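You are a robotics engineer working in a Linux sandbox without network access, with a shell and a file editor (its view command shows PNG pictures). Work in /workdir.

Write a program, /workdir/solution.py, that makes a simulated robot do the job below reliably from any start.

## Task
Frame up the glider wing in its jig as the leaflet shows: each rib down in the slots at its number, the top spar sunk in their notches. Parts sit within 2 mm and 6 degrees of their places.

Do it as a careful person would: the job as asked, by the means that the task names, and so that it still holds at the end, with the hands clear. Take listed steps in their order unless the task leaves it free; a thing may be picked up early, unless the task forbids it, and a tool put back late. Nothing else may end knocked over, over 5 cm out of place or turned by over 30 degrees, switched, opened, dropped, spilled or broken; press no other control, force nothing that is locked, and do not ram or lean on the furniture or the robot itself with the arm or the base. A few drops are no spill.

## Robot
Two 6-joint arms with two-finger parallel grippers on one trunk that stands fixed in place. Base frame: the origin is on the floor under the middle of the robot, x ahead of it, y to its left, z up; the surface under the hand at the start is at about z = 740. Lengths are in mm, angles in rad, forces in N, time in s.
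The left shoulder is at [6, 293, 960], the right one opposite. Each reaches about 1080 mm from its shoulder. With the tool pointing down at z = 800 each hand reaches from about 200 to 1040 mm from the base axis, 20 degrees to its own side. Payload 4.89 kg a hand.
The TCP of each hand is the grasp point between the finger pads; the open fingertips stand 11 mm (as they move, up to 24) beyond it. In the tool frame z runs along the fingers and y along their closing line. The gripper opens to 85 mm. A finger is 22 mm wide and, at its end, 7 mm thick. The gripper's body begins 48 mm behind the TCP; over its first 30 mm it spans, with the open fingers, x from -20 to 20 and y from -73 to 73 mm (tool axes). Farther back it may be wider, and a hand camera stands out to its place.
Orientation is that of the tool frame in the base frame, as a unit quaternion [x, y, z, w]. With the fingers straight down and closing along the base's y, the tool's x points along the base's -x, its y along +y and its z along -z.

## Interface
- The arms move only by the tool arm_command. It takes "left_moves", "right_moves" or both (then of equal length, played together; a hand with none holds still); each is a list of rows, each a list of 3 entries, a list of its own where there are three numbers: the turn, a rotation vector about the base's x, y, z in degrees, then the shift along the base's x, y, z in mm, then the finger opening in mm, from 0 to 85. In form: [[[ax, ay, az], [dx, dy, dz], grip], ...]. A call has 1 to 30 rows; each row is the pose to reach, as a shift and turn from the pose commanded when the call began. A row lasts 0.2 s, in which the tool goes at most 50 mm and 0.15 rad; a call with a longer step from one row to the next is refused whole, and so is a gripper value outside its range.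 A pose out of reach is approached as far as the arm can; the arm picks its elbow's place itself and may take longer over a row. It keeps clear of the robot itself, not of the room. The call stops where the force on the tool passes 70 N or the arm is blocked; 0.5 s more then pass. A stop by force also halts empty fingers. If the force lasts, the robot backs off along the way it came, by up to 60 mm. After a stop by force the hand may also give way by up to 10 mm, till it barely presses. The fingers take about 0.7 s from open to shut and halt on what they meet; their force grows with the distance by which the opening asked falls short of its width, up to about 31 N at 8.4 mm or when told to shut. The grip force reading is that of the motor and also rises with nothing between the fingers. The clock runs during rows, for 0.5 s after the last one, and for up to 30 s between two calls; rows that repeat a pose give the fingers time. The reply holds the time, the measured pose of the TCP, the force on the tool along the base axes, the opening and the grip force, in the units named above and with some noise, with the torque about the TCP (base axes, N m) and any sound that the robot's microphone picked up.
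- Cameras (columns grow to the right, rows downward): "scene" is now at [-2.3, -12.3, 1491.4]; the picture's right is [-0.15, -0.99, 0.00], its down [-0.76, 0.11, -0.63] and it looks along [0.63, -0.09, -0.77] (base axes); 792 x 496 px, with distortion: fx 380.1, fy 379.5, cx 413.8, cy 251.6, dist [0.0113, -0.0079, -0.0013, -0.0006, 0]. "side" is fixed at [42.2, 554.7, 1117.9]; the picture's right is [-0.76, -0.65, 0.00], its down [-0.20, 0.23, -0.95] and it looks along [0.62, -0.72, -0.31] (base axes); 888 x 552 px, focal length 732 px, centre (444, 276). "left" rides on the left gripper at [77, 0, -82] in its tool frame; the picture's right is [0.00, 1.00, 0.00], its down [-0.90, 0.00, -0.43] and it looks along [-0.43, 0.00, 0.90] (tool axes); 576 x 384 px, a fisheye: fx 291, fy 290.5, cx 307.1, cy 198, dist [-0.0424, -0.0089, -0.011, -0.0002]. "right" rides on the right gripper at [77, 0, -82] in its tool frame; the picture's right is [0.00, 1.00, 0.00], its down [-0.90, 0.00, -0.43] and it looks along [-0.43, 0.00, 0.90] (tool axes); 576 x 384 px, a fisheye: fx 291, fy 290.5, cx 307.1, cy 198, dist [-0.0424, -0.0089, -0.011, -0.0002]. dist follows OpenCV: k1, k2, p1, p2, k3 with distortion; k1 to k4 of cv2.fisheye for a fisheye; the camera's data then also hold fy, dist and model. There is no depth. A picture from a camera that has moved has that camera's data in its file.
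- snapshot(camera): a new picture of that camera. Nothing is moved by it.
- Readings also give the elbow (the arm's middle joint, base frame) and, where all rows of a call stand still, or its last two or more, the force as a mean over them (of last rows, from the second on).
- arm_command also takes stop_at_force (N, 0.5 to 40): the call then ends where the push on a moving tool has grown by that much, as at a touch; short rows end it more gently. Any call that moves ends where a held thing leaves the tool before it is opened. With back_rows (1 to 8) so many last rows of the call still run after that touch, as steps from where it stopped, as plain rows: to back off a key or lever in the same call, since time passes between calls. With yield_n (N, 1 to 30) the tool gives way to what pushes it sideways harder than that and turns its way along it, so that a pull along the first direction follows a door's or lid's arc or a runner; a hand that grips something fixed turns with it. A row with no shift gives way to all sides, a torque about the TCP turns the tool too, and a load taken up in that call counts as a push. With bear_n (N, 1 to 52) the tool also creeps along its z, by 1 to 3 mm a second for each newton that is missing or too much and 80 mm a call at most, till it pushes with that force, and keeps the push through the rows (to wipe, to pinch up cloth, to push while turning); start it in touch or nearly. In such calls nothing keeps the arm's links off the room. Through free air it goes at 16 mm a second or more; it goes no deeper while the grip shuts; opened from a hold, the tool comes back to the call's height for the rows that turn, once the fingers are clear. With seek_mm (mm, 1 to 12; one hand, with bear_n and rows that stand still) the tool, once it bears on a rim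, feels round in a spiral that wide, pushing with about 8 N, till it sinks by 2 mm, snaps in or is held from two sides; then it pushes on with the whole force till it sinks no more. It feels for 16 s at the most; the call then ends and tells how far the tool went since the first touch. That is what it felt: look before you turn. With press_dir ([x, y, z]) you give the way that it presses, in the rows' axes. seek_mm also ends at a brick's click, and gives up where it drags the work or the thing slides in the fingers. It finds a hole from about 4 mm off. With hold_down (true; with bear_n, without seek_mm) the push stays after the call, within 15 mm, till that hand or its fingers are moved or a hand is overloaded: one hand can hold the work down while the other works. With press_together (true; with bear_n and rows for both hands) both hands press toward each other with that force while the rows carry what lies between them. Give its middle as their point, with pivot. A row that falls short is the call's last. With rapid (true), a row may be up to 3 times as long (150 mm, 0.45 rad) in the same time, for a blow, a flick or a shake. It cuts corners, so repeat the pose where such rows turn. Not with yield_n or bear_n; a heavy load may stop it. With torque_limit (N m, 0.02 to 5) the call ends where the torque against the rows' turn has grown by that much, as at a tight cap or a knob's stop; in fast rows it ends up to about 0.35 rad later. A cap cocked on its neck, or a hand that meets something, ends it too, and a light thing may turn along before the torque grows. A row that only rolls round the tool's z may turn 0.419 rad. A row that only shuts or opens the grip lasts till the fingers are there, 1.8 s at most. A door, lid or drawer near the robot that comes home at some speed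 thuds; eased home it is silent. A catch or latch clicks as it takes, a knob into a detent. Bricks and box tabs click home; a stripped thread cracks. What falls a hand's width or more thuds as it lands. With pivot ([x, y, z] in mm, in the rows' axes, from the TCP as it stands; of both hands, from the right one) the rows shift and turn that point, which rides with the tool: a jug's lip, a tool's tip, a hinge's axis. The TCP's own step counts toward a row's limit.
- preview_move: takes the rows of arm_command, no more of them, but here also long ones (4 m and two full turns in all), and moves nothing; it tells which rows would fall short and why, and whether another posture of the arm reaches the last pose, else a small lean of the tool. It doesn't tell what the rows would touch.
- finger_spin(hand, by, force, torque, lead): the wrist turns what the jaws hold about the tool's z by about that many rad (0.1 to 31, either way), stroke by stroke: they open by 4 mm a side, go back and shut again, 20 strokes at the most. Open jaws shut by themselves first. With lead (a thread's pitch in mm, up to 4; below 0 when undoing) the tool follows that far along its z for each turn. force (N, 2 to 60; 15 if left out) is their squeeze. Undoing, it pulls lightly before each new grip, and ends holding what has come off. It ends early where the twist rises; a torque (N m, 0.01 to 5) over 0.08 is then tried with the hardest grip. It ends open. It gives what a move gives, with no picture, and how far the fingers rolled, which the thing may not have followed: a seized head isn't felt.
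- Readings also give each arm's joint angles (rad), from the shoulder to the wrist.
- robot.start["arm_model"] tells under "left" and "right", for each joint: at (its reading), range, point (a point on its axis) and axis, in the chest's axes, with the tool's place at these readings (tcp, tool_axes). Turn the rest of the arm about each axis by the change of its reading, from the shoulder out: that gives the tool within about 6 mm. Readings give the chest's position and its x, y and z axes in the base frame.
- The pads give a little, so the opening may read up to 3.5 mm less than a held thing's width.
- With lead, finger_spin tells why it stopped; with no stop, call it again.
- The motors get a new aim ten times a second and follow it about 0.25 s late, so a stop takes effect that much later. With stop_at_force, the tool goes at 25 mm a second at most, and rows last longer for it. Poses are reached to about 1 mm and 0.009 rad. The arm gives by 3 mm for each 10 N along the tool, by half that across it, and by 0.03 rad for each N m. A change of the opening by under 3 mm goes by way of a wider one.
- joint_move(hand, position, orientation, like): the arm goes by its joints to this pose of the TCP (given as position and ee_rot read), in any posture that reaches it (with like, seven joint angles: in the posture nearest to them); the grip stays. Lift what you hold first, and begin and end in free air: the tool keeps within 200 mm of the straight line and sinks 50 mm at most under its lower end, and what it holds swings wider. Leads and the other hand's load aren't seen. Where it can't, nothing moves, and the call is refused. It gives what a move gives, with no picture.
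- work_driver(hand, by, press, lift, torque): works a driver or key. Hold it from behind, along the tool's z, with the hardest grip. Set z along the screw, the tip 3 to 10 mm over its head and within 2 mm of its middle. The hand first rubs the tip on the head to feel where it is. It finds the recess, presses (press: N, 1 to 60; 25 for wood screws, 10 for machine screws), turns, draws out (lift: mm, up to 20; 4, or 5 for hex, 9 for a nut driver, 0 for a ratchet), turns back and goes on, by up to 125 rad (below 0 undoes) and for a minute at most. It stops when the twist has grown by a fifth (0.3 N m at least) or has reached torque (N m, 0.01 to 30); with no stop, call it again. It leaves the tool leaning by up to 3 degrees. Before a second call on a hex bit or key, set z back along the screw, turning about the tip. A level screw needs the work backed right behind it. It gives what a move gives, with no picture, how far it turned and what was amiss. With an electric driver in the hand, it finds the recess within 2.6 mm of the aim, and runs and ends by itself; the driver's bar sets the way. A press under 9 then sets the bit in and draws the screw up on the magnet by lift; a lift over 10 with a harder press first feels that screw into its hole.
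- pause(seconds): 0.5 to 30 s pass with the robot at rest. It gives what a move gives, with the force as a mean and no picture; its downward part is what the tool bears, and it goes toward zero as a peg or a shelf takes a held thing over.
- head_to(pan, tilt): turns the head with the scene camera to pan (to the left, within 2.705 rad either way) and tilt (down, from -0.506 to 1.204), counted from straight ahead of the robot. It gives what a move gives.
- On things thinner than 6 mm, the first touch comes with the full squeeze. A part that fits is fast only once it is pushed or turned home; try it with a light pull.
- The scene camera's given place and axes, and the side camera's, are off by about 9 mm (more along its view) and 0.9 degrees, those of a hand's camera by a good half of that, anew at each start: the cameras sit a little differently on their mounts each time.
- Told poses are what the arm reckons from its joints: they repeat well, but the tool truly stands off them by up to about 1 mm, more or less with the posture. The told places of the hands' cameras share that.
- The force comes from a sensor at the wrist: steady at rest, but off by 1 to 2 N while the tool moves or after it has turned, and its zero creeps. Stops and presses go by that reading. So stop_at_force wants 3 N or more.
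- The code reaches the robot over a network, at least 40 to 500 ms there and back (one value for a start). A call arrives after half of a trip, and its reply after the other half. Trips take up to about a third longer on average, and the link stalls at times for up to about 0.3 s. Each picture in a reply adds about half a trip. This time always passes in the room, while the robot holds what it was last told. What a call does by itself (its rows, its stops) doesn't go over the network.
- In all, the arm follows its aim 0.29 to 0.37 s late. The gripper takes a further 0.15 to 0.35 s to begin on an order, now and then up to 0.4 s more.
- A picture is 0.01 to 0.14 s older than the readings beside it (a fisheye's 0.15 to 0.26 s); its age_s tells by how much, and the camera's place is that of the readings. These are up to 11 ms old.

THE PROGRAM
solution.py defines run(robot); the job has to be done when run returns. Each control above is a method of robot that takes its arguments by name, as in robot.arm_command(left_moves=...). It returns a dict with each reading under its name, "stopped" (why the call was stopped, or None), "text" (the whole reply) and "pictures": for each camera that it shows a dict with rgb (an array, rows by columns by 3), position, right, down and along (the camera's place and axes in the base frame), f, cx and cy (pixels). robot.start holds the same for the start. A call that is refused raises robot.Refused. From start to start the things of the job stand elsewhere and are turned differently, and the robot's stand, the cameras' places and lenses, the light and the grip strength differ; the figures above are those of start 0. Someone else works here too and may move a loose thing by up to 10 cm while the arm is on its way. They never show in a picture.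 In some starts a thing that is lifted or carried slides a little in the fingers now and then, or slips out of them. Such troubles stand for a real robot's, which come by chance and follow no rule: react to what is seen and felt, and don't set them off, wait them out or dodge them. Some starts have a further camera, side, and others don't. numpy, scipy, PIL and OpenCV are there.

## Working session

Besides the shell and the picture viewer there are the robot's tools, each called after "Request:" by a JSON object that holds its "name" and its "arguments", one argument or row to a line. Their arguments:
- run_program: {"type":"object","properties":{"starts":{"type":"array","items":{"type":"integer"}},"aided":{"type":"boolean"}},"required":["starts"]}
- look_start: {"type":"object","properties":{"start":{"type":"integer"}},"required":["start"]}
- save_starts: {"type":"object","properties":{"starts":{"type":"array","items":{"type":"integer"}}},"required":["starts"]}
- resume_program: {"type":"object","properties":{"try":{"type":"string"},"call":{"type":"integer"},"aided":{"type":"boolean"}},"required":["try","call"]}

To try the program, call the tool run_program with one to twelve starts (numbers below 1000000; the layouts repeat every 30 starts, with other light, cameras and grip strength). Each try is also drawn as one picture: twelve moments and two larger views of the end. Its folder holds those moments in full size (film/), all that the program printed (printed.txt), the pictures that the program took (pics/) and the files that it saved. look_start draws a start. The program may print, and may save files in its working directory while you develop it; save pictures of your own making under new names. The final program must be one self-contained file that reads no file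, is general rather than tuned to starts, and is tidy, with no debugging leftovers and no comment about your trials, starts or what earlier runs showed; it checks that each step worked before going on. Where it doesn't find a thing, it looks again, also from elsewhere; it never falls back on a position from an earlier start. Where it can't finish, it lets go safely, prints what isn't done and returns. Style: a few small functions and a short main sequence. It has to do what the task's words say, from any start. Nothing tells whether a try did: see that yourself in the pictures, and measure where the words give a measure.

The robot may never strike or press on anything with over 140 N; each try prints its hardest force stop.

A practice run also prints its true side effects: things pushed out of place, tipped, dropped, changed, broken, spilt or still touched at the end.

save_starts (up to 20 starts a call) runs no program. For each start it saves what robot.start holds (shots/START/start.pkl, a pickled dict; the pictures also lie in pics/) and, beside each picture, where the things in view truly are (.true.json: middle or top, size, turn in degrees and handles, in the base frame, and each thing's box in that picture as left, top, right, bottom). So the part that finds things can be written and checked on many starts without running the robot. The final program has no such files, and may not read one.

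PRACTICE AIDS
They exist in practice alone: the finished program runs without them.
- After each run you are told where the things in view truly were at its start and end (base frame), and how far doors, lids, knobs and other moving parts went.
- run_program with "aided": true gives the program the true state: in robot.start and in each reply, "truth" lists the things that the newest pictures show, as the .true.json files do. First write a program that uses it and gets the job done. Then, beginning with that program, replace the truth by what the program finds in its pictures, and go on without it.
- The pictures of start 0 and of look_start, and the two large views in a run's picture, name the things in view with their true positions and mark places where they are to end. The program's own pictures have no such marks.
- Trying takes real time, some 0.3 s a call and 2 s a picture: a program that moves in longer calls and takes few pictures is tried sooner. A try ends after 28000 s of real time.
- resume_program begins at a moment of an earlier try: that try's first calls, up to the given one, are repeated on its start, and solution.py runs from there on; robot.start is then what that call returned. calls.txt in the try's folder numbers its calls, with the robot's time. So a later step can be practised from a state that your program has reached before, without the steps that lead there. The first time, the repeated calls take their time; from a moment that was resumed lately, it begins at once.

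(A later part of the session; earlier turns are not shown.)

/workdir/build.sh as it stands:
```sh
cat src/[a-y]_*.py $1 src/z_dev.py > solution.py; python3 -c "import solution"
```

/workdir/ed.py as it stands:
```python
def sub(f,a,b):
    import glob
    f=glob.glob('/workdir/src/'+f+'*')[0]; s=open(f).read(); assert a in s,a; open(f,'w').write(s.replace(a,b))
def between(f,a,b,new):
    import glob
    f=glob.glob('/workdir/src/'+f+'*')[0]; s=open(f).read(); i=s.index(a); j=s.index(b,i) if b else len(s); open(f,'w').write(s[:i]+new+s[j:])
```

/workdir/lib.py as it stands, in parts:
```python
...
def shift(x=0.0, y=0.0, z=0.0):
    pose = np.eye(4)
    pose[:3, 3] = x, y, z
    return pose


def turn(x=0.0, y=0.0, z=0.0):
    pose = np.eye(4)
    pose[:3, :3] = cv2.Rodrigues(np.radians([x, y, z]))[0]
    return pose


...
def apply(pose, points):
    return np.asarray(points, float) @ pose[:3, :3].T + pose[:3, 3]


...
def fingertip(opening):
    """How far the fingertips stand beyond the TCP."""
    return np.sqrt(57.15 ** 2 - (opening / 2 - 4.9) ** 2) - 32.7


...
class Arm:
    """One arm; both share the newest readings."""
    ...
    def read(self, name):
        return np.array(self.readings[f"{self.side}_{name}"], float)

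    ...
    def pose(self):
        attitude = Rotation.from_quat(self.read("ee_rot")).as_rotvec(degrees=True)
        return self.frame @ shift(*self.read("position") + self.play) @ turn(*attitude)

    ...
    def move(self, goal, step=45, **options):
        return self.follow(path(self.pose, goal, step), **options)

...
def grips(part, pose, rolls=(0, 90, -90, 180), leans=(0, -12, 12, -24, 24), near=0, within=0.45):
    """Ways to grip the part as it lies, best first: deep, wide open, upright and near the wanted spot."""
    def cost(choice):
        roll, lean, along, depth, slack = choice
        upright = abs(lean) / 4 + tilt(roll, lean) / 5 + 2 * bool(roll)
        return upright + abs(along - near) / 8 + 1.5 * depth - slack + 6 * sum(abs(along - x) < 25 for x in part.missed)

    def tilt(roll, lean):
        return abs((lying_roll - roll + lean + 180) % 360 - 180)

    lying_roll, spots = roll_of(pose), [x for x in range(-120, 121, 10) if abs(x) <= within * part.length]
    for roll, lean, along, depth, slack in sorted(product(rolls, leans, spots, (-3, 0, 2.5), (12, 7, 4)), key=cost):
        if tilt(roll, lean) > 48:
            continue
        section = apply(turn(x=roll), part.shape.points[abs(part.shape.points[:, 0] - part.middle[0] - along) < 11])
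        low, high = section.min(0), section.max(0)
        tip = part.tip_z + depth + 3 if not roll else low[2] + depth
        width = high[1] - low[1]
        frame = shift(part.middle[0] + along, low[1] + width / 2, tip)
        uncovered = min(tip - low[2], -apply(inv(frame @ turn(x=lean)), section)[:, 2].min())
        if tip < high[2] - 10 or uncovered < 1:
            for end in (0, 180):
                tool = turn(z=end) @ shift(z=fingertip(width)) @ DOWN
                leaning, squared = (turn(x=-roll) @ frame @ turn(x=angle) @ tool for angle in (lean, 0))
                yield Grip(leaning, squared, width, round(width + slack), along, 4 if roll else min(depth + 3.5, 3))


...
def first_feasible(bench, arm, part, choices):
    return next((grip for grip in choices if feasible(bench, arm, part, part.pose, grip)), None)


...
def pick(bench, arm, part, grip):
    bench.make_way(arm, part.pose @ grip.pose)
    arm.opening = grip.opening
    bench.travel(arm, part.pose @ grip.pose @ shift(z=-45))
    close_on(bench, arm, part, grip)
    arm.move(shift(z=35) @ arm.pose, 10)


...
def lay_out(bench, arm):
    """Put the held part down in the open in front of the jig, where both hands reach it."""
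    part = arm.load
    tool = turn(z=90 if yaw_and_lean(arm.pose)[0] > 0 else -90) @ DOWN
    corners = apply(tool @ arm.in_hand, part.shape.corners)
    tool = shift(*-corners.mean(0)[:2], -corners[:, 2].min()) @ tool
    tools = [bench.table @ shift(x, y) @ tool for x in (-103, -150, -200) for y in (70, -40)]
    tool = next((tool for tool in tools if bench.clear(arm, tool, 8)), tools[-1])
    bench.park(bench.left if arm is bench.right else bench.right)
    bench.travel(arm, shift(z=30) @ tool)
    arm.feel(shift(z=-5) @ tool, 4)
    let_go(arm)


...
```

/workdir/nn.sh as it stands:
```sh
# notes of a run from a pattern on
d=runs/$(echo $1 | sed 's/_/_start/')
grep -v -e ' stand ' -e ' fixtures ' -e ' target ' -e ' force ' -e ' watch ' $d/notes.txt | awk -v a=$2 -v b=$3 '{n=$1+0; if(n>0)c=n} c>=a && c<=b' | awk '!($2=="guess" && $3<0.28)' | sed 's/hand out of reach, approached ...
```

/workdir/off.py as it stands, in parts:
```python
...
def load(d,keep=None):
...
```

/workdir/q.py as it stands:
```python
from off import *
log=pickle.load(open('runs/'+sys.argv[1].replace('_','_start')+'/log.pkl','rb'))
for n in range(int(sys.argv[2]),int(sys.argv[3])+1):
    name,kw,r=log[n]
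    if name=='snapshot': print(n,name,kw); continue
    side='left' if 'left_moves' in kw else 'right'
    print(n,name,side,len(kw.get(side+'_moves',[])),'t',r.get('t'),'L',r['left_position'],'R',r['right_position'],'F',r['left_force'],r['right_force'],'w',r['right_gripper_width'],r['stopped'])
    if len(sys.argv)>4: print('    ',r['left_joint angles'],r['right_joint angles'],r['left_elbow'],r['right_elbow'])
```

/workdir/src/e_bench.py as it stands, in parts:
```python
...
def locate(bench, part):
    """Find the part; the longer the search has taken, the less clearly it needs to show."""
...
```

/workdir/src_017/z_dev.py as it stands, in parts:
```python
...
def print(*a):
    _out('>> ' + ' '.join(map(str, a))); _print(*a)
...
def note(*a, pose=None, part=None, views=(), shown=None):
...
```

```bash
cd /workdir; echo == 99; sh nn.sh 022_99 120 200 | sed -n '/DROP trail/,$p'| cut -c1-130; echo == 136;  sh nn.sh 022_136 90 260 | sed -n '/DROP trail/,$p'| grep -v guess | cut -c1-130; echo == 120; sh nn.sh 022_120 90 215 | sed -n '/DROP trail/,$p'| grep -v guess | cut -c1-150
```

```text
== 99
148 DROP trailing edge [669.5 -89.3 840.0]
>> trailing edge: it slipped out of the fingers
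>> trailing edge: it is not to be seen
>> Stopped: the trailing edge could not be fitted. Not in place: trailing edge, rib 1, rib 2, rib 3, rib 4, rib 5, rib 6, top spar
>> cpu 322 calls 187 pics 76
== 136
103 DROP trailing edge [659.2 -22.0 839.7]
>> trailing edge: it slipped out of the fingers
120 confirm trailing edge 0.19 @[602.8 -455.2 743.4] h0 r-0 err[-49.2 -430.2 -26.6] y-67 t90
124 confirm trailing edge 0.30 @[800.4 -80.9 743.7] h90 r-0 err[148.4 -55.9 -26.3] y-67 t90
142 confirm trailing edge 0.39 @[824.2 -139.7 743.7] h-87 r0 err[172.2 -114.7 -26.3] y-67 t90
146 confirm trailing edge 0.24 @[647.3 -14.4 762.4] h-68 r-166 err[-4.7 10.6 -7.6] y-67 t90
150 confirm trailing edge 0.26 @[793.0 -68.0 757.9] h-92 r-166 err[141.0 -43.0 -12.1] y-67 t90
  [167] right : row 9 (row 9: the arm is stretched; short by 3.0 mm and 0.035 rad)
168 confirm trailing edge 0.19 @[797.4 -135.3 751.0] h88 r-0 err[145.4 -110.3 -19.0] y-67 t90
172 confirm trailing edge 0.22 @[609.2 -455.3 743.4] h0 r-0 err[-42.8 -430.3 -26.6] y-67 t90
>> trailing edge: neither hand can grip it where it lies
176 confirm trailing edge 0.34 @[823.7 -139.7 743.6] h-87 r0 err[171.7 -114.7 -26.4] y-67 t90
193 confirm trailing edge 0.26 @[657.0 -27.6 761.0] h114 r-166 err[5.0 -2.6 -9.0] y-67 t90
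197 confirm trailing edge 0.28 @[656.6 -24.9 760.5] h-67 r-25 err[4.6 0.1 -9.5] y-67 t90
201 confirm trailing edge 0.28 @[805.6 -187.6 744.2] h-87 r-166 err[153.6 -162.6 -25.8] y-67 t90
  [218] right : row 9 (row 9: the arm is stretched; short by 8.0 mm and 0.087 rad)
219 confirm trailing edge 0.21 @[793.8 -57.7 758.1] h90 r-0 err[141.8 -32.7 -11.9] y-67 t90
223 confirm trailing edge 0.17 @[541.0 -93.7 753.1] h90 r-166 err[-111.0 -68.7 -16.9] y-67 t90
227 confirm trailing edge 0.22 @[802.4 -211.0 751.9] h94 r0 err[150.4 -186.0 -18.1] y-67 t90
231 confirm trailing edge 0.27 @[671.2 -69.0 771.7] h-65 r-0 err[19.2 -44.0 1.7] y-67 t90
247 confirm trailing edge 0.15 @[585.5 -455.5 743.4] h0 r-0 err[-66.5 -430.5 -26.6] y-67 t90
251 confirm trailing edge 0.22 @[795.1 -96.0 754.9] h-90 r-166 err[143.1 -71.0 -15.1] y-67 t90
>> trailing edge: it is not to be seen
>> Stopped: the trailing edge could not be fitted. Not in place: trailing edge, rib 1, rib 2, rib 3, rib 4, rib 5, rib 6, top spar
>> cpu 318 calls 253 pics 114
== 120
131 DROP trailing edge [658.8 -21.9 840.6]
>> trailing edge: it slipped out of the fingers
148 confirm trailing edge 0.14 @[598.8 -455.5 741.0] h-180 r-166 err[-98.2 -444.5 -26.0] y-67 t15
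  [164] right : row 9 (row 9: the arm is stretched; short by 4.0 mm and 0.035 rad)
165 confirm trailing edge 0.45 @[695.1 -14.2 762.4] h103 r-166 err[-1.9 -3.2 -4.6] y-67 t15
168 pick left 0.36 grip [-20.0 -5.1 -13.3 -0.0 179.0 -18.8] 19.78 32 @[696.2 -14.0 762.3] h104 r-166 err[-0.8 -3.0 -4.7] y-67 t15
  [170] stopped in row 7 (left hand): touch
171 width 20.80 [0.9 0.2 -0.9 -0.2 -0.3 -0.0]
174 present 180.00 [0.5 0.5 0.2 0.1 -0.0 -0.1] [-0.2 0.6 0.0 1.3 0.3 1.0 1.6]
179 offered 0.65 [-3.3 1.0 -2.9 37.0 0.3 0.1] @[510.8 235.3 1089.1] h-45 r127 err[-5.2 -0.7 0.1] y138 t74
181 present -142.96 [-0.6 -0.7 -0.1 -0.0 0.2 -0.0] [-0.0 0.5 0.0 1.4 0.7 0.8 -1.3]
186 offered 0.29 [-7.0 -3.5 11.9 -75.0 -0.0 0.8] @[483.6 115.4 1063.9] h135 r-146 err[-8.4 -25.6 1.9] y-54 t155
>> trailing edge: it cannot be made out in the fingers
  [190] stopped in row 8 (left hand): touch
197 confirm trailing edge 0.13 @[504.2 -56.3 750.8] h-89 r-166 err[-4.8 -39.3 9.8] y-100 t165
215 confirm trailing edge 0.84 @[508.5 -18.1 742.4] h-90 r-167 err[-0.5 -1.1 1.4] y-100 t165
>> trailing edge: neither hand can grip it where it lies
```

```bash
cd /workdir && sh nn.sh 022_131 90 370 | sed -n '/DROP trail/,$p'| grep -v -e guess -e inspected -e 'rib [12]' | cut -c1-150; cat sh.py
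```

```text
103 DROP trailing edge [663.9 -93.2 840.2]
>> trailing edge: it slipped out of the fingers
121 confirm trailing edge 0.69 @[744.1 -88.7 745.6] h-94 r1 err[1.1 1.3 1.6] y-84 t0
124 pick right 0.62 grip [-110.0 -0.0 23.2 0.0 -0.0 0.0] 19.78 32 @[744.1 -88.7 745.6] h-94 r1 err[1.1 1.3 1.6] y-84 t0
  [126] stopped in row 6 (right hand): touch
127 width 0.00 [-0.0 0.4 5.0 -0.1 -0.5 -0.1]
>> trailing edge: the fingers did not get hold of it
134 confirm trailing edge 0.33 @[752.2 -88.7 745.6] h85 r25 err[0.2 1.3 1.6] y-85 t0
152 confirm trailing edge 0.72 @[752.8 -88.8 744.9] h-95 r1 err[0.8 1.2 0.9] y-85 t0
155 pick right 0.75 grip [-30.0 -0.0 23.2 0.0 -0.0 0.0] 19.78 32 @[752.9 -88.8 744.9] h-95 r1 err[0.9 1.2 0.9] y-85 t0
  [158] stopped in row 2 (right hand): the held thing left the tool; the commanded pose is now the measured one
158 width 0.00 [1.4 0.3 6.4 0.0 -0.2 -0.2]
>> trailing edge: the fingers did not get hold of it
165 confirm trailing edge 0.70 @[759.4 -89.2 744.9] h-96 r1 err[0.4 0.8 0.9] y-86 t0
168 pick right 0.75 grip [0.0 -0.0 23.2 0.0 -0.0 0.0] 19.78 32 @[759.5 -89.2 744.9] h-96 r1 err[0.5 0.8 0.9] y-86 t0
171 width 0.00 [0.5 0.8 6.6 -0.1 -0.1 -0.2]
>> trailing edge: the fingers did not get hold of it
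178 confirm trailing edge 0.73 @[765.2 -89.8 745.8] h-97 r0 err[0.2 0.2 1.8] y-86 t0
181 pick right 0.69 grip [30.0 -0.0 23.2 0.0 -0.0 0.0] 19.78 32 @[765.8 -89.8 745.8] h-97 r0 err[0.8 0.2 1.8] y-86 t0
  [184] stopped in row 2 (right hand): the held thing left the tool; the commanded pose is now the measured one
184 width 0.00 [0.3 -0.0 6.3 0.3 -0.4 0.0]
>> trailing edge: the fingers did not get hold of it
191 confirm trailing edge 0.70 @[772.4 -90.0 745.2] h-97 r1 err[0.4 1.0 1.2] y-87 t0
194 pick right 0.75 grip [0.0 -0.0 23.2 0.0 -0.0 0.0] 19.78 32 @[772.5 -90.0 745.2] h-97 r1 err[0.5 1.0 1.2] y-87 t0
  [196] stopped in row 6 (right hand): touch
  [197] stopped in row 2 (right hand): the held thing left the tool; the commanded pose is now the measured one
197 width 0.00 [1.2 0.5 6.3 -0.0 0.0 -0.0]
>> trailing edge: the fingers did not get hold of it
204 confirm trailing edge 0.69 @[780.8 -91.4 746.1] h-97 r0 err[-0.2 0.6 2.1] y-87 t0
207 pick right 0.53 grip [60.0 -0.0 23.2 0.0 -0.0 0.0] 19.78 32 @[781.5 -91.5 746.1] h-97 r0 err[0.5 0.5 2.1] y-87 t0
210 width 19.70 [0.6 -0.4 -0.8 -0.1 0.1 -0.4]
231 seated 0.73 [0.2 0.1 0.5 0.0 -0.1 0.1] [0.2 0.4 0.6] @[670.2 -139.0 765.3] h-100 r0 err[0.2 1.0 1.3] y-90 t0
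246 pick right 0.61 grip [28.6 0.0 32.8 0.0 -0.0 0.0] 3.00 15 @[642.5 -401.2 756.9] h90 r-0 err[0.5 0.8 1.9] y0 t0
249 width 2.90 [0.5 0.0 -0.8 -0.2 0.1 -0.1]
264 seated 0.59 [-0.7 -0.5 0.5 -0.1 0.0 0.1] [0.6 0.5 0.5] @[622.6 -14.2 772.1] h0 r-0 err[0.6 0.8 1.1] y-90 t0
270 pick right 0.63 grip [24.1 0.0 32.8 0.0 -0.0 0.0] 3.00 15 @[546.7 -401.1 756.6] h90 r-0 err[0.7 0.9 1.6] y0 t0
273 width 2.90 [-0.1 0.4 -0.4 -0.0 -0.0 -0.1]
288 seated 0.62 [-0.9 -0.2 -0.3 0.1 -0.2 0.0] [0.9 0.2 0.4] @[617.9 -64.0 771.4] h0 r0 err[-0.1 1.0 0.4] y-90 t0
292 confirm rib 3 0.66 @[706.8 -401.2 756.5] h90 r-1 err[0.8 0.8 1.5] y0 t0
294 pick right 0.64 grip [19.6 0.0 32.8 0.0 -0.0 0.0] 3.00 15 @[706.8 -401.2 756.5] h90 r-1 err[0.8 0.8 1.5] y0 t0
297 width 2.90 [-0.0 -0.0 -0.3 0.0 0.4 -0.0]
301 DROP rib 3 [683.9 -329.9 840.8]
>> rib 3: it slipped out of the fingers
320 confirm rib 3 0.83 @[674.4 -327.2 754.7] h66 r-89 err[0.4 0.8 1.7] y-114 t90
323 pick left 0.71 grip [-10.4 -17.6 20.3 66.0 -0.0 -0.0] 21.00 33 @[674.2 -327.1 754.9] h66 r-89 err[0.2 0.9 1.9] y-114 t90
  [325] stopped in row 7 (left hand): touch
326 width 5.50 [1.6 -2.0 9.9 -0.5 -1.3 -0.0]
>> rib 3: the fingers did not get hold of it
333 confirm rib 3 0.81 @[675.0 -327.0 754.5] h67 r-90 err[-0.0 1.0 1.5] y-113 t90
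336 pick left 0.73 grip [-10.4 -17.6 20.3 66.0 -0.0 -0.0] 21.00 33 @[675.0 -327.0 754.6] h67 r-90 err[-0.0 1.0 1.6] y-113 t90
339 width 2.90 [4.1 -1.3 5.5 -0.6 -0.5 0.3]
>> rib 3: the fingers did not get hold of it
346 confirm rib 3 0.81 @[671.6 -326.5 754.8] h71 r-90 err[0.6 0.5 1.8] y-108 t90
349 pick left 0.70 grip [-0.4 -17.6 20.3 66.0 -0.0 -0.0] 21.00 33 @[671.2 -326.4 754.9] h71 r-90 err[0.2 0.6 1.9] y-108 t90
  [351] stopped in row 7 (left hand): touch
352 width 3.20 [3.6 -1.8 10.9 -0.3 -1.5 -0.1]
>> rib 3: the fingers did not get hold of it
359 confirm rib 3 0.81 @[669.9 -325.7 754.7] h72 r-90 err[0.9 0.3 1.7] y-107 t90
362 pick left 0.69 grip [-0.4 -17.6 20.3 66.0 -0.0 -0.0] 21.00 33 @[669.6 -325.7 754.9] h72 r-90 err[0.6 0.3 1.9] y-107 t90
  [364] stopped in row 7 (left hand): touch
365 width 3.20 [2.4 -2.0 11.1 -0.5 -1.2 -0.0]
>> rib 3: the fingers did not get hold of it
from off import *
ims=[]
for arg in sys.argv[1:]:
    d,ns=arg.split(':'); ns=list(map(int,ns.split(',')))
    for n,kind,part,pose,views,others in noted('runs/'+d.replace('_','_start'),lambda n,ns=list(ns): n in ns):
        if n in ns:
            ns.remove(n)
            for v in views:
                a=crop(v,part,pose,others,(430,340)); cv2.putText(a,f'{d} {n} {kind} {part.name} {support([v],part.shape,pose,others):.2f}',(4,14),0,0.45,(0,0,255),1); ims.append(a)
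sheet(ims,min(4,len(ims)))
```

```bash
cd /workdir && export OMP_NUM_THREADS=1; python3 q.py 022_131 125 128 | cut -c1-150;  python3 q.py 022_131 156 159 | cut -c1-150; python3 q.py 022_131 169 171 | cut -c1-150; python3 q.py 022_131 208 211 | cut -c1-150; python3 q.py 022_131 324 327 | cut -c1-150;  python3 q.py 022_131 337 340 | cut -c1-150; python3 sh.py 022_131:124,155,320,323,336 022_120:165,179,186 022_136:197
```

```text
125 arm_command right 3 t 338.0 L [393.7, 418.1, 1021.1] R [750.6, 20.4, 787.4] F [-0.5, 0.9, -0.5] [1.7, -1.6, 0.5] w 31.6 None
126 arm_command right 6 t 340.2 L [393.8, 418.1, 1021.1] R [750.6, 20.4, 763.6] F [-0.4, 1.0, -0.6] [-0.1, 0.2, 1.1] w 31.6 stopped in row 6 (right ha
127 arm_command right 3 t 342.2 L [393.5, 418.0, 1021.2] R [751.0, 21.0, 770.5] F [-0.6, 0.6, -1.0] [-2.8, 0.0, 11.8] w 0.0 None
128 arm_command right 3 t 344.6 L [393.8, 418.0, 1021.1] R [751.0, 21.0, 770.0] F [-0.4, 1.1, -0.5] [-0.1, 0.3, -0.3] w 31.9 None
156 arm_command right 3 t 438.9 L [393.7, 418.0, 1021.1] R [753.8, -58.6, 786.6] F [-0.1, 1.1, -0.3] [0.0, 0.1, 0.3] w 31.9 None
157 arm_command right 7 t 441.1 L [393.7, 418.0, 1021.1] R [754.6, -60.1, 763.6] F [-0.4, 1.3, 0.2] [-1.0, -0.3, 4.1] w 31.9 None
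158 arm_command right 3 t 442.8 L [393.7, 418.1, 1021.1] R [756.1, -59.2, 770.9] F [-0.9, 0.6, 0.0] [-0.1, 0.6, 1.4] w 0.0 stopped in row 2 (right han
159 arm_command right 3 t 444.9 L [393.8, 418.0, 1021.0] R [756.5, -59.3, 770.5] F [-0.5, 0.6, 0.0] [0.0, -0.1, -0.1] w 31.9 None
169 arm_command right 3 t 473.2 L [393.7, 418.0, 1021.1] R [758.2, -89.9, 786.6] F [-1.1, 1.6, -0.3] [-0.1, 0.0, 0.3] w 32.5 None
170 arm_command right 7 t 475.4 L [393.7, 418.0, 1021.1] R [758.6, -89.7, 763.3] F [-0.9, 1.1, -0.2] [-0.2, -0.1, 4.5] w 32.8 None
171 arm_command right 3 t 477.5 L [393.3, 418.2, 1021.1] R [759.0, -89.0, 770.9] F [-0.6, 1.2, 0.0] [-6.2, -1.0, 18.6] w 0.0 None
208 arm_command right 3 t 576.6 L [393.8, 418.0, 1020.9] R [773.4, -151.5, 786.9] F [-0.6, 1.3, 0.8] [0.3, -0.2, -0.2] w 31.6 None
209 arm_command right 6 t 578.7 L [393.8, 418.1, 1020.9] R [773.7, -151.9, 763.6] F [-0.4, 0.7, 0.5] [-0.1, 0.6, 2.4] w 31.6 None
210 arm_command right 3 t 580.8 L [393.8, 418.1, 1020.9] R [773.7, -152.1, 764.3] F [0.0, 0.9, 0.2] [-0.1, -0.1, 4.0] w 19.7 None
211 arm_command right 5 t 582.6 L [393.9, 418.0, 1020.8] R [773.2, -152.0, 797.1] F [-0.2, 1.0, 0.1] [0.0, -0.1, -0.9] w 19.7 None
324 arm_command left 3 t 836.1 L [643.7, -347.9, 790.6] R [395.1, -421.9, 1017.9] F [0.8, 0.8, 0.4] [0.3, -1.0, -0.3] w 85.3 None
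325 arm_command left 7 t 838.4 L [653.0, -352.8, 769.6] R [395.1, -421.9, 1017.9] F [0.6, 0.1, 0.1] [0.1, -1.0, -0.5] w 85.3 stopped in row 7 (left ha
326 arm_command left 3 t 840.5 L [653.7, -353.8, 780.0] R [394.8, -421.7, 1018.1] F [1.1, 0.7, 14.8] [0.3, -1.0, -0.1] w 85.3 None
327 arm_command left 3 t 843.9 L [655.0, -354.5, 784.8] R [395.1, -421.8, 1017.9] F [0.4, 0.5, 0.0] [0.4, -1.2, -0.4] w 85.3 None
337 arm_command left 3 t 875.2 L [644.5, -348.6, 789.9] R [395.7, -421.1, 1018.6] F [0.7, 0.2, -0.2] [0.2, -1.0, -0.5] w 85.3 None
338 arm_command left 7 t 877.5 L [654.5, -352.7, 769.8] R [395.7, -421.1, 1018.6] F [-1.9, 1.2, 4.7] [0.4, -1.0, -0.4] w 85.3 None
339 arm_command left 3 t 879.5 L [657.1, -353.2, 775.8] R [395.6, -421.0, 1018.7] F [2.6, 0.2, 13.0] [0.5, -1.1, -0.4] w 85.3 None
340 arm_command left 3 t 882.0 L [656.9, -353.2, 776.0] R [395.8, -421.1, 1018.5] F [-0.1, -0.8, -0.6] [0.4, -1.4, -0.4] w 85.3 None
```

View /workdir/pics/a.png

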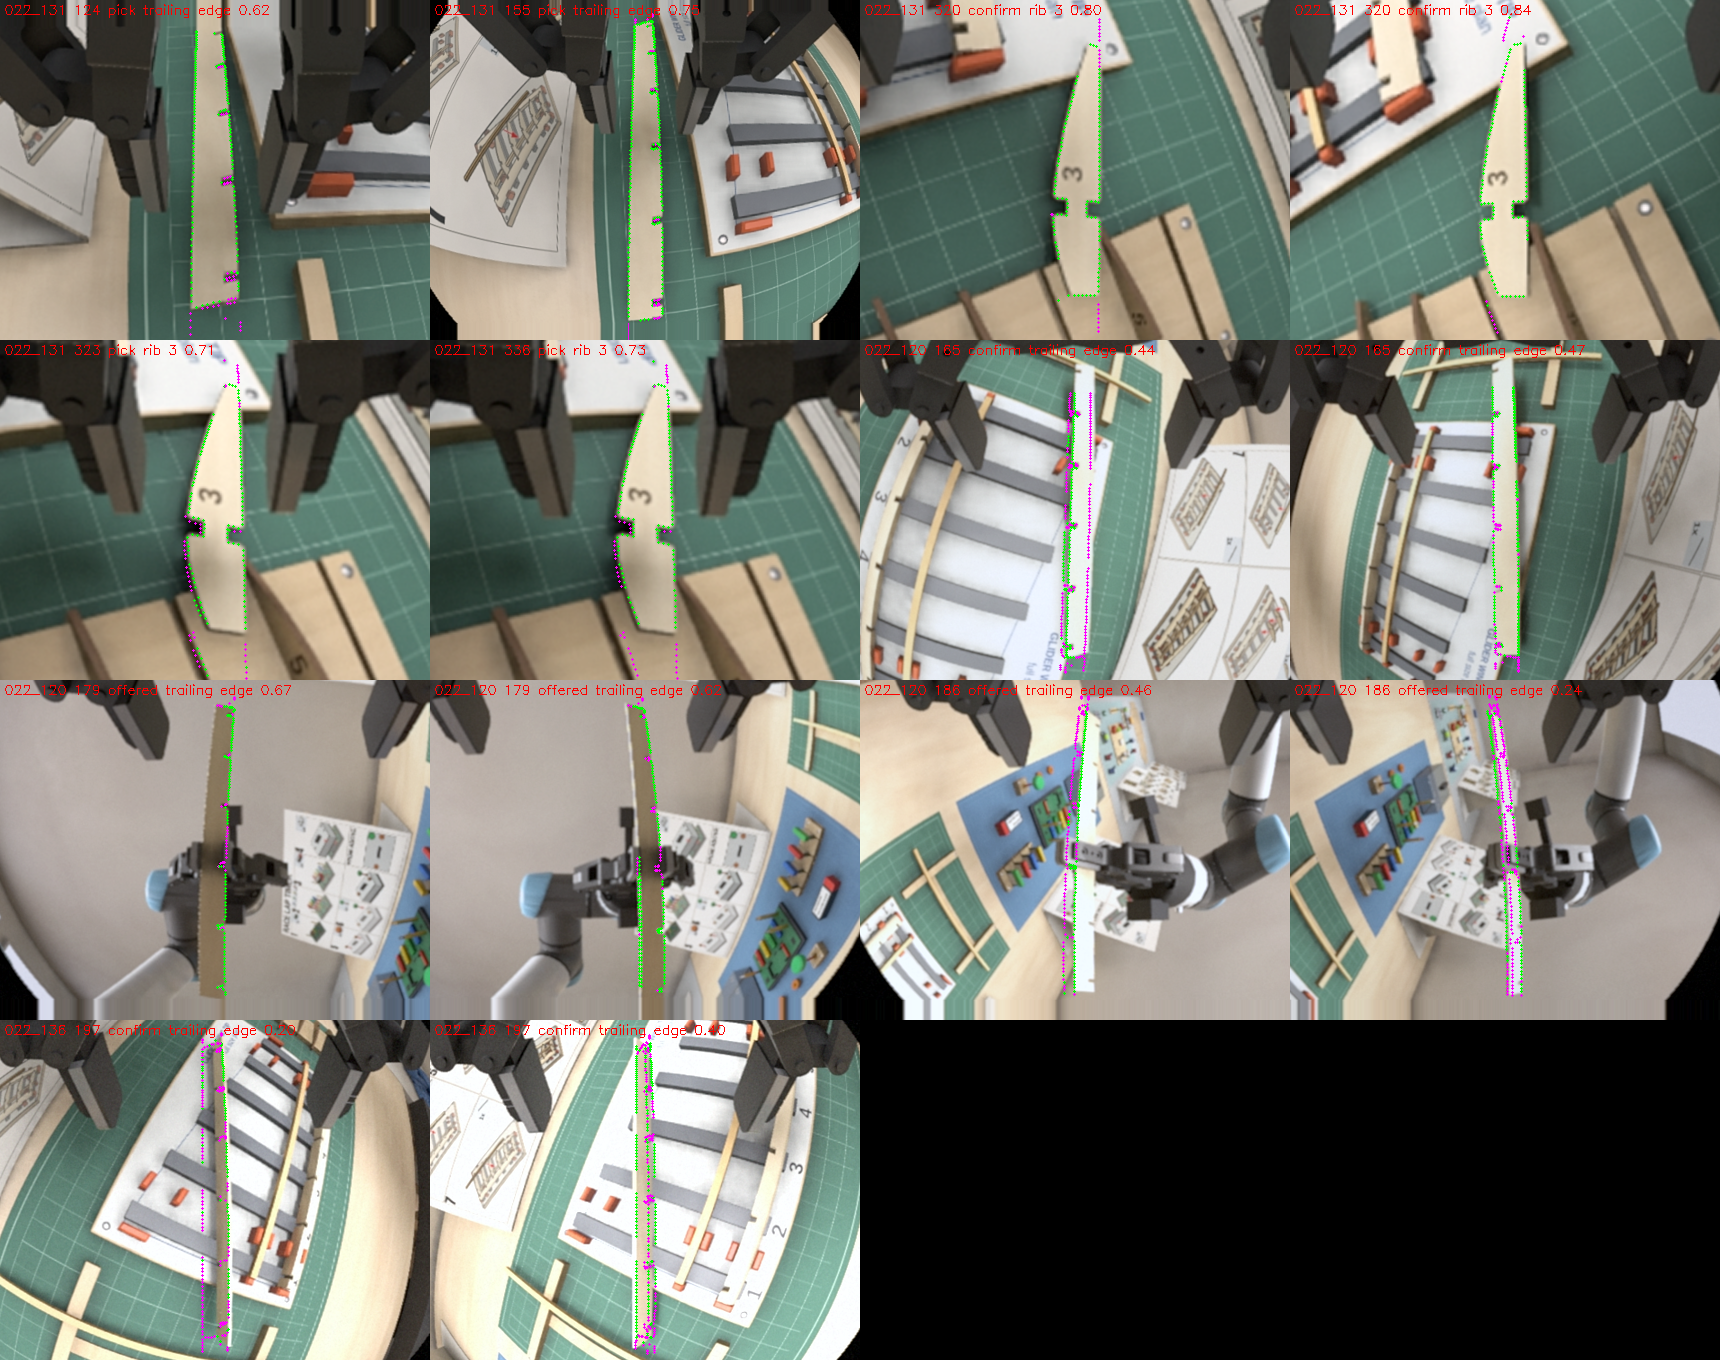

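```bash
cd /workdir && cat > exp_te.py <<'E'


def build(bench):
    for p in bench.parts[:2]: p.pose = bench.jig @ p.home
    part = bench.parts[2]; arm = bench.right; g0 = Arm.grip; MODE = [0]
    def grip(self, opening):
        if opening == 0 and self.width > 25 and MODE[0]:
            w = self.width
            if MODE[0] in (1, 2):
                rows = [[[0, 0, 0], [0, 0, 0], float(o)] for o in (28, 24.5, 21, 17.5, 17.5, 17.5)]
                self.readings.update(self.robot.arm_command(right_moves=rows)); self.opening = 17.5
                note('ramp', self.width, self.read('gripper_force'), self.read('force'))
                if MODE[0] == 2: return
            if MODE[0] == 3:
                g0(self, 16); note('gentle', self.width, self.read('gripper_force'), self.read('force')); return
        g0(self, opening)
    Arm.grip = grip
    for k in range(20):
        MODE[0] = (k + 1) % 4; part.missed = []
        try:
            locate(bench, part)
            pick(bench, arm, part, first_feasible(bench, arm, part, grips(part, part.pose)))
            w = arm.width; g0(arm, 0); w2 = arm.width
            lay_out(bench, arm)
            print('mode', MODE[0], 'ok', w, w2)
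        except Trouble as t: print('mode', MODE[0], t)
E
sh build.sh exp_te.py
```

```text
(no output)
```

Request:
{"name": "resume_program", "arguments": {
  "try": "022_start131",
  "call": 186,
  "aided": true
}}

```text
start 131: the program ran to its end; ended at 997 s after 155 calls; force stops 1, the hardest at 70 N; side effects: none; picture: runs/023_start131/film.png
truly, at the start (base frame, mm): leading edge strip middle [626.0, 59.0, 759.0], turned 0.0 degrees; spruce spar middle [626.0, 93.0, 755.0], turned 0.0 degrees; spruce spar middle [627.0, 124.0, 755.0], turned 1.0 degrees; trailing edge strip middle [626.0, 156.0, 756.0], turned 10.0 degrees; wing rib middle [642.0, -402.0, 755.0], turned 0.0 degrees; wing rib middle [546.0, -402.0, 755.0], turned 0.0 degrees; wing rib middle [706.0, -402.0, 755.0], turned 0.0 degrees; wing rib middle [578.0, -402.0, 755.0], turned 0.0 degrees; wing rib middle [674.0, -402.0, 755.0], turned 0.0 degrees; wing rib middle [610.0, -402.0, 755.0], turned 0.0 degrees; green receiver card middle [656.0, 274.0, 766.0], turned -90.0 degrees; red receiver card middle [656.0, 308.0, 766.0], turned -90.0 degrees; blue receiver card middle [656.0, 342.0, 766.0], turned -90.0 degrees; timer battery middle [556.0, 345.0, 752.0], turned -86.0 degrees; yellow receiver card middle [656.0, 376.0, 766.0], turned -90.0 degrees
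truly, at the end (base frame, mm): leading edge strip middle [557.0, -140.0, 767.0], turned -90.0 degrees; spruce spar middle [594.0, -140.0, 763.0], turned -90.0 degrees; spruce spar middle [627.0, 124.0, 755.0], turned 1.0 degrees; trailing edge strip middle [516.0, -68.0, 744.0], turned -80.0 degrees; wing rib middle [642.0, -402.0, 755.0], turned 0.0 degrees; wing rib middle [546.0, -402.0, 755.0], turned 0.0 degrees; wing rib middle [706.0, -402.0, 755.0], turned 0.0 degrees; wing rib middle [578.0, -402.0, 755.0], turned 0.0 degrees; wing rib middle [674.0, -402.0, 755.0], turned 0.0 degrees; wing rib middle [610.0, -402.0, 755.0], turned 0.0 degrees; timer antenna middle [501.0, 435.0, 776.0], turned 90.0 degrees; thumb nut middle [501.0, 525.0, 746.0], turned 90.0 degrees; timer battery middle [556.0, 345.0, 752.0], turned -86.0 degrees; wing leaflet middle [901.0, -199.0, 873.0], turned -91.0 degrees; green receiver card middle [656.0, 274.0, 766.0], turned -90.0 degrees; yellow receiver card middle [656.0, 376.0, 766.0], turned -90.0 degrees
mode 1 it slipped out of the fingers
mode 2 it slipped out of the fingers
mode 3 it slipped out of the fingers
mode 0 the fingers did not get hold of it
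Traceback (most recent call last):
  File "solution.py", line 1486, in run
    try: _run(REC)
         ~~~~^^^^^
  File "solution.py", line 1410, in run
    build(bench)
    ~~~~~^^^^^^^
  File "solution.py", line 1438, in build
    pick(bench, arm, part, first_feasible(bench, arm, part, grips(part, part.pose)))
    ~~~~^^^^^^^^^^^^^^^^^^^^^^^^^^^^^^^^^^^^^^^^^^^^^^^^^^^^^^^^^^^^^^^^^^^^^^^^^^^^
  File "solution.py", line 1123, in pick
    bench.make_way(arm, part.pose @ grip.pose)
                                    ^^^^^^^^^
AttributeError: 'NoneType' object has no attribute 'pose'

cpu 184 calls 156 pics 59
```

```bash
cd /workdir && sh nn.sh 023_131 42 160 | grep -v guess | cut -c1-170
```

```text
44 confirm trailing edge 0.64 @[771.4 -90.7 746.9] h-97 r0 err[-0.6 0.3 2.9] y-87 t0
47 pick right 0.57 grip [0.0 -0.0 20.2 0.0 -0.0 0.0] 19.78 32 @[772.7 -90.9 746.9] h-97 r0 err[0.7 0.1 2.9] y-87 t0
50 ramp 19.70 [11.2] [-0.3 -0.3 2.5]
51 width 19.70 [-0.3 -0.5 1.0 -0.1 0.0 0.1]
>> mode 1 it slipped out of the fingers
72 confirm trailing edge 0.74 @[504.2 -66.2 745.1] h-90 r1 err[0.2 0.8 1.1] y-80 t0
75 pick right 0.68 grip [-90.0 -0.0 23.2 0.0 -0.0 0.0] 19.78 32 @[504.7 -66.1 745.1] h-90 r1 err[0.7 0.9 1.1] y-80 t0
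  [78] stopped in row 6 (right hand): the held thing left the tool; the commanded pose is now the measured one
78 ramp 17.10 [0.1] [-0.3 -0.2 0.8]
78 width 17.10 [1.3 0.7 1.4 0.0 -0.5 0.3]
>> mode 2 it slipped out of the fingers
97 confirm trailing edge 0.69 @[507.4 -66.3 745.1] h-90 r0 err[0.4 0.7 1.1] y-80 t0
100 pick right 0.66 grip [-90.0 -0.0 23.2 0.0 -0.0 0.0] 19.78 24 @[507.5 -66.3 745.1] h-90 r0 err[0.5 0.7 1.1] y-80 t0
  [102] stopped in row 7 (right hand): touch
103 width 19.70 [0.4 0.3 -0.9 -0.3 0.1 0.2]
  [107] stopped in row 8 (right hand): touch
>> mode 3 it slipped out of the fingers
124 confirm trailing edge 0.70 @[506.9 -67.6 744.7] h-90 r1 err[0.9 0.4 0.7] y-80 t0
127 pick right 0.77 grip [-90.0 -0.0 23.2 0.0 -0.0 0.0] 19.78 27 @[507.4 -67.7 744.7] h-90 r1 err[1.4 0.3 0.7] y-80 t0
  [129] stopped in row 7 (right hand): touch
130 width 0.00 [0.5 1.1 5.9 -0.2 -0.5 -0.2]
>> mode 0 the fingers did not get hold of it
137 confirm trailing edge 0.27 @[514.4 -68.2 744.2] h89 r0 err[-1.6 -0.2 0.2] y-80 t0
155 confirm trailing edge 0.73 @[516.9 -67.2 745.1] h-91 r0 err[0.9 0.8 1.1] y-80 t0
>> Traceback (most recent call last):
  File "solution.py", line 1486, in run
    try: _run(REC)
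         ~~~~^^^^^
  File "solution.py", line 1410, in run
    build(bench)
    ~~~~~^^^^^^^
  File "solution.py", line 1438, in build
    pick(bench, arm, part, first_feasible(bench, arm, part, grips(part, part.pose)))
    ~~~~^^^^^^^^^^^^^^^^^^^^^^^^^^^^^^^^^^^^^^^^^^^^^^^^^^^^^^^^^^^^^^^^^^^^^^^^^^^^
  File "solution.py", line 1123, in pick
    bench.make_way(arm, part.pose @ grip.pose)
                                    ^^^^^^^^^
AttributeError: 'NoneType' object has no attribute 'pose'

>> cpu 184 calls 156 pics 59
```

```bash
cd /workdir && python3 q.py 023_131 49 58 | cut -c1-20,60-230; python3 q.py 023_131 77 82 | cut -c1-20,60-230;  python3 q.py 023_131 102 109 | cut -c1-20,60-230; python3 - <<'E'
import pickle
l=pickle.load(open('runs/023_start131/log.pkl','rb'))
for n,(a,k,r) in enumerate(l):
    if r.get('stopped') and 'changed by' not in r['stopped']: print(n,r['stopped'],r['right_position'],r['left_position'])
E
```

```text
49 arm_command right771.8, -91.6, 763.4] F [-0.4, 1.3, 0.5] [-0.5, 0.3, 1.2] w 32.5 None
50 arm_command right771.6, -91.4, 764.3] F [-0.3, 1.8, 0.2] [-0.3, -0.3, 2.5] w 19.7 None
51 arm_command right771.6, -91.4, 764.3] F [-0.3, 1.5, 0.1] [-0.2, 0.4, 3.1] w 19.7 None
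52 arm_command right771.4, -91.5, 798.3] F [-0.9, 1.4, 0.1] [0.1, 0.3, -0.6] w 19.7 None
53 arm_command right771.4, -91.5, 798.3] F [-1.0, 1.2, 0.5] [0.1, 0.4, -0.9] w 19.7 None
54 arm_command right[497.2, -67.6, 791.1] F [-0.9, 1.3, 0.4] [-0.3, -0.1, 0.1] w 19.7 None
55 arm_command right496.9, -67.6, 770.9] F [-0.5, 1.2, 0.5] [-0.3, 2.1, 4.5] w 0.0 stopped in row 8 (right hand): the force on the tool passed its limit at 70 N (the readings are from after t
56 arm_command right[593.3, -484.8, 952.7] F [0.0, 1.6, 0.3] [0.8, 0.4, -0.1] w 84.7 None
57 snapshot {'camera
58 arm_command right593.7, -361.5, 953.2] F [-0.5, 1.6, 0.4] [0.4, -0.3, -0.2] w 84.7 None
77 arm_command right504.1, 23.8, 763.6] F [-0.2, 1.7, 0.4] [0.5, 0.0, 1.9] w 32.5 None
78 arm_command right505.3, 23.9, 766.5] F [-0.4, 1.7, 0.1] [-0.3, -0.2, 0.8] w 17.1 stopped in row 6 (right hand): the held thing left the tool; the commanded pose is now the measured one
79 arm_command right504.9, 23.6, 801.6] F [-0.6, 1.7, 0.2] [0.0, -0.2, -1.1] w 17.1 None
80 arm_command right504.9, 23.6, 801.6] F [-0.6, 1.8, 0.2] [0.0, -0.3, -0.8] w 0.0 None
81 arm_command right[594.3, -485.2, 952.0] F [-0.3, 1.8, 0.0] [0.8, 0.2, -0.7] w 85.3 None
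82 snapshot {'camera
102 arm_command righ[507.6, 23.6, 764.0] F [0.1, 1.7, 0.2] [-0.1, 0.1, 0.7] w 23.5 stopped in row 7 (right hand): the force on the tool changed by as much as was asked; the commanded pose now
103 arm_command righ[507.6, 23.5, 764.2] F [0.0, 2.0, 0.3] [-0.3, -0.6, 1.1] w 19.7 None
104 arm_command righ[507.6, 23.2, 799.1] F [-0.3, 1.6, 0.3] [-0.1, 0.2, -0.8] w 19.7 None
105 arm_command righ[507.6, 23.2, 798.9] F [-0.4, 1.6, 0.6] [-0.3, 0.0, -1.1] w 19.7 None
106 arm_command righ[496.9, 21.9, 793.4] F [0.1, 1.9, 0.1] [-0.1, -0.2, 0.4] w 19.7 None
107 arm_command righ[497.0, 22.2, 770.3] F [-0.5, 2.0, 0.4] [-3.3, -1.5, 9.4] w 0.0 stopped in row 8 (right hand): the force on the tool changed by as much as was asked; the commanded pose no
108 arm_command righ [594.4, -485.6, 949.0] F [-0.1, 1.5, 0.3] [0.5, 0.3, -0.4] w 85.3 None
109 snapshot {'camer
55 stopped in row 8 (right hand): the force on the tool passed its limit at 70 N (the readings are from after the stop); the commanded pose is now the measured one [496.9, -67.6, 770.9] [394.1, 418.9, 1021.4]
78 stopped in row 6 (right hand): the held thing left the tool; the commanded pose is now the measured one [505.3, 23.9, 766.5] [394.1, 418.8, 1021.5]
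```

```bash
cd /workdir && python3 - <<'E'
from ed import *
sub('f_','arm.feel(shift(z=-5) @ tool, 4)','arm.feel(shift(z=2) @ tool, 4)')
sub('f_','for x in (-103, -150, -200)','for x in (-115, -160, -200)')
sub('f_','''        uncovered = min(tip - low[2], -apply(inv(frame @ turn(x=lean)), section)[:, 2].min())
        if tip < high[2] - 10 or uncovered < 1:''','''        if tip < high[2] - 10 or apply(inv(frame @ turn(x=lean)), section)[:, 2].min() > -1:''')
E
cat > exp_te.py <<'E'


def build(bench):
    for p in bench.parts[:2]: p.pose = bench.jig @ p.home
    part = bench.parts[2]; arm = bench.right; g0 = Arm.grip; f0 = Arm.feel; MODE = [0]
    def feel(self, goal, force=6):
        self.F0 = self.read('force'); f0(self, goal, force)
    def grip(self, opening):
        if opening == 0 and self.width > 22:
            F = (self.read('force') - self.F0)[2]; z = self.pose[2, 3]
            rise = fingertip(19.7) - fingertip(self.width) + 0.3 * max(F, 0) + (0, 0.4)[MODE[0] % 2]
            self.move(shift(z=rise) @ self.pose)
            note('rise', F, rise, z, self.pose[2, 3], self.read('force') - self.F0)
            if MODE[0] >= 2:
                g0(self, 16); note('gentle', self.width, self.read('gripper_force'), self.read('force') - self.F0)
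        g0(self, opening)
    Arm.grip = grip; Arm.feel = feel
    for k in range(20):
        MODE[0] = k % 4; part.missed = []
        try:
            locate(bench, part)
            pick(bench, arm, part, first_feasible(bench, arm, part, grips(part, part.pose))._replace(spare=5))
            w = arm.width; g0(arm, 0); w2 = arm.width
            lay_out(bench, arm)
            print('mode', MODE[0], 'ok', w, w2)
        except Trouble as t: print('mode', MODE[0], t)
E
sh build.sh exp_te.py
```

```text
(no output)
```

Request:
{"name": "resume_program", "arguments": {
  "try": "022_start131",
  "call": 186,
  "aided": true
}}

```text
start 131: the program ran to its end; ended at 893 s after 123 calls; force stops 0; side effects: none; picture: runs/024_start131/film.png
truly, at the start (base frame, mm): leading edge strip middle [626.0, 59.0, 759.0], turned 0.0 degrees; spruce spar middle [626.0, 93.0, 755.0], turned 0.0 degrees; spruce spar middle [627.0, 124.0, 755.0], turned 1.0 degrees; trailing edge strip middle [626.0, 156.0, 756.0], turned 10.0 degrees; wing rib middle [642.0, -402.0, 755.0], turned 0.0 degrees; wing rib middle [546.0, -402.0, 755.0], turned 0.0 degrees; wing rib middle [706.0, -402.0, 755.0], turned 0.0 degrees; wing rib middle [578.0, -402.0, 755.0], turned 0.0 degrees; wing rib middle [674.0, -402.0, 755.0], turned 0.0 degrees; wing rib middle [610.0, -402.0, 755.0], turned 0.0 degrees; green receiver card middle [656.0, 274.0, 766.0], turned -90.0 degrees; red receiver card middle [656.0, 308.0, 766.0], turned -90.0 degrees; blue receiver card middle [656.0, 342.0, 766.0], turned -90.0 degrees; timer battery middle [556.0, 345.0, 752.0], turned -86.0 degrees; yellow receiver card middle [656.0, 376.0, 766.0], turned -90.0 degrees
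truly, at the end (base frame, mm): leading edge strip middle [557.0, -140.0, 767.0], turned -90.0 degrees; spruce spar middle [594.0, -140.0, 763.0], turned -90.0 degrees; spruce spar middle [627.0, 124.0, 755.0], turned 1.0 degrees; trailing edge strip middle [797.0, -93.0, 744.0], turned -85.0 degrees; wing rib middle [642.0, -402.0, 755.0], turned 0.0 degrees; wing rib middle [546.0, -402.0, 755.0], turned 0.0 degrees; wing rib middle [706.0, -402.0, 755.0], turned 0.0 degrees; wing rib middle [578.0, -402.0, 755.0], turned 0.0 degrees; wing rib middle [674.0, -402.0, 755.0], turned 0.0 degrees; wing rib middle [610.0, -402.0, 755.0], turned 0.0 degrees; wing leaflet middle [904.0, -200.0, 873.0], turned -92.0 degrees; timer antenna middle [501.0, 435.0, 776.0], turned 90.0 degrees; thumb nut middle [501.0, 525.0, 746.0], turned 90.0 degrees; timer battery middle [556.0, 345.0, 752.0], turned -86.0 degrees; yellow receiver card middle [656.0, 376.0, 766.0], turned -90.0 degrees; lap timer base middle [616.0, 530.0, 779.0], turned -90.0 degrees
mode 0 the fingers did not get hold of it
mode 1 the fingers did not get hold of it
mode 2 the fingers did not get hold of it
Traceback (most recent call last):
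  File "solution.py", line 1485, in run
    try: _run(REC)
         ~~~~^^^^^
  File "solution.py", line 1409, in run
    build(bench)
    ~~~~~^^^^^^^
  File "solution.py", line 1437, in build
    pick(bench, arm, part, first_feasible(bench, arm, part, grips(part, part.pose))._replace(spare=5))
                           ^^^^^^^^^^^^^^^^^^^^^^^^^^^^^^^^^^^^^^^^^^^^^^^^^^^^^^^^^^^^^^^^^
AttributeError: 'NoneType' object has no attribute '_replace'

cpu 141 calls 124 pics 46
```

```bash
cd /workdir && sh nn.sh 024_131 42 660 | grep -e rise -e mode -e 'left the' -e gentle| cut -c1-100
```

```text
50 rise 0.80 1.16 763.79 764.79 [-0.4 -0.3 -0.3]
  [51] stopped in row 2 (right hand): the held thing left the tool; the commanded pose is now the me
>> mode 0 the fingers did not get hold of it
64 rise 1.40 1.65 763.44 765.34 [0.6 0.2 0.0]
  [65] stopped in row 2 (right hand): the held thing left the tool; the commanded pose is now the me
>> mode 1 the fingers did not get hold of it
96 rise 0.00 0.86 764.52 765.62 [-0.4 0.4 -0.4]
  [97] stopped in row 3 (right hand): the held thing left the tool; the commanded pose is now the me
97 gentle 17.10 [0.2] [0.1 0.7 0.6]
>> mode 2 the fingers did not get hold of it
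```

```bash
cd /workdir && cat > exp_te2.py <<'E'
import numpy as np
from scipy.spatial.transform import Rotation as R
def run(robot):
    S = dict(robot.start)
    def cmd(d, g, n=1, rot=(0,0,0), **k):
        d = np.array(d, float); n = max(n, int(np.linalg.norm(d)/40)+1, int(np.linalg.norm(rot)/8)+1)
        S.update(robot.arm_command(right_moves=[[(np.array(rot)*(i+1)/n).tolist(), (d*(i+1)/n).tolist(), g] for i in range(n)], **k))
    P = lambda: np.array(S['right_position'])
    def te():
        return [t for t in robot.snapshot(camera='right')['truth'] if 'trail' in t['name']][0]
    cmd((0,0,40),0); cmd(np.array((430,-100,840))-P(),0); cmd(np.array((430,-100,767))-P(),0,6); cmd((0,0,0),32,3); cmd((0,0,15),32)
    modes = MODES
    res = {m: [] for m in modes}
    for k in range(4):
        for m in modes:
            op, z, tgt, bear = m
            t = te(); tool = R.from_quat(S['right_ee_rot']).as_matrix(); want = (R.from_euler('z', t['yaw']-10.2, degrees=True)*R.from_euler('y',180,degrees=True)).as_matrix()
            if t['centre'][0] > 505: print('drifted'); break
            cmd(np.r_[t['centre'][:2], 779]-P(), op, 3, rot=R.from_matrix(want@tool.T).as_rotvec(degrees=True))
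            cmd((0,0,z-P()[2]), op, 5); F = S['right_force'][2]; z0 = P()[2]
            cmd((0,0,0), tgt, 3, **({'bear_n': bear} if bear else {})); F1 = S['right_force'][2]; z1=P()[2]
            cmd((0,0,15), tgt, 3); cmd((0,0,0), 0, 3); ok = S['right_gripper_width'] > 17
            res[m].append(f"{'OK' if ok else '--'} z{z0:.1f}>{z1:.1f} F{F:.0f}>{F1:.0f}")
            if ok:
                cmd(np.array((430,-100,778))-P(),0,3); cmd((0,0,767-P()[2]),0,3); cmd((0,0,0),32,3); cmd((0,0,15),32)
            else: cmd((0,0,0),32,2)
    for m in modes: print(m, *res[m], sep=' | ')
MODES=[(24,764.2,17.5,0),(24,763.2,17.5,0),(24,761.5,17.5,0),(24,763.2,0,0),(24,763.2,17.5,4),(24,763.2,18.7,0),(24,758,17.5,0)]
E
cp exp_te2.py solution.py
```

```text
(no output)
```

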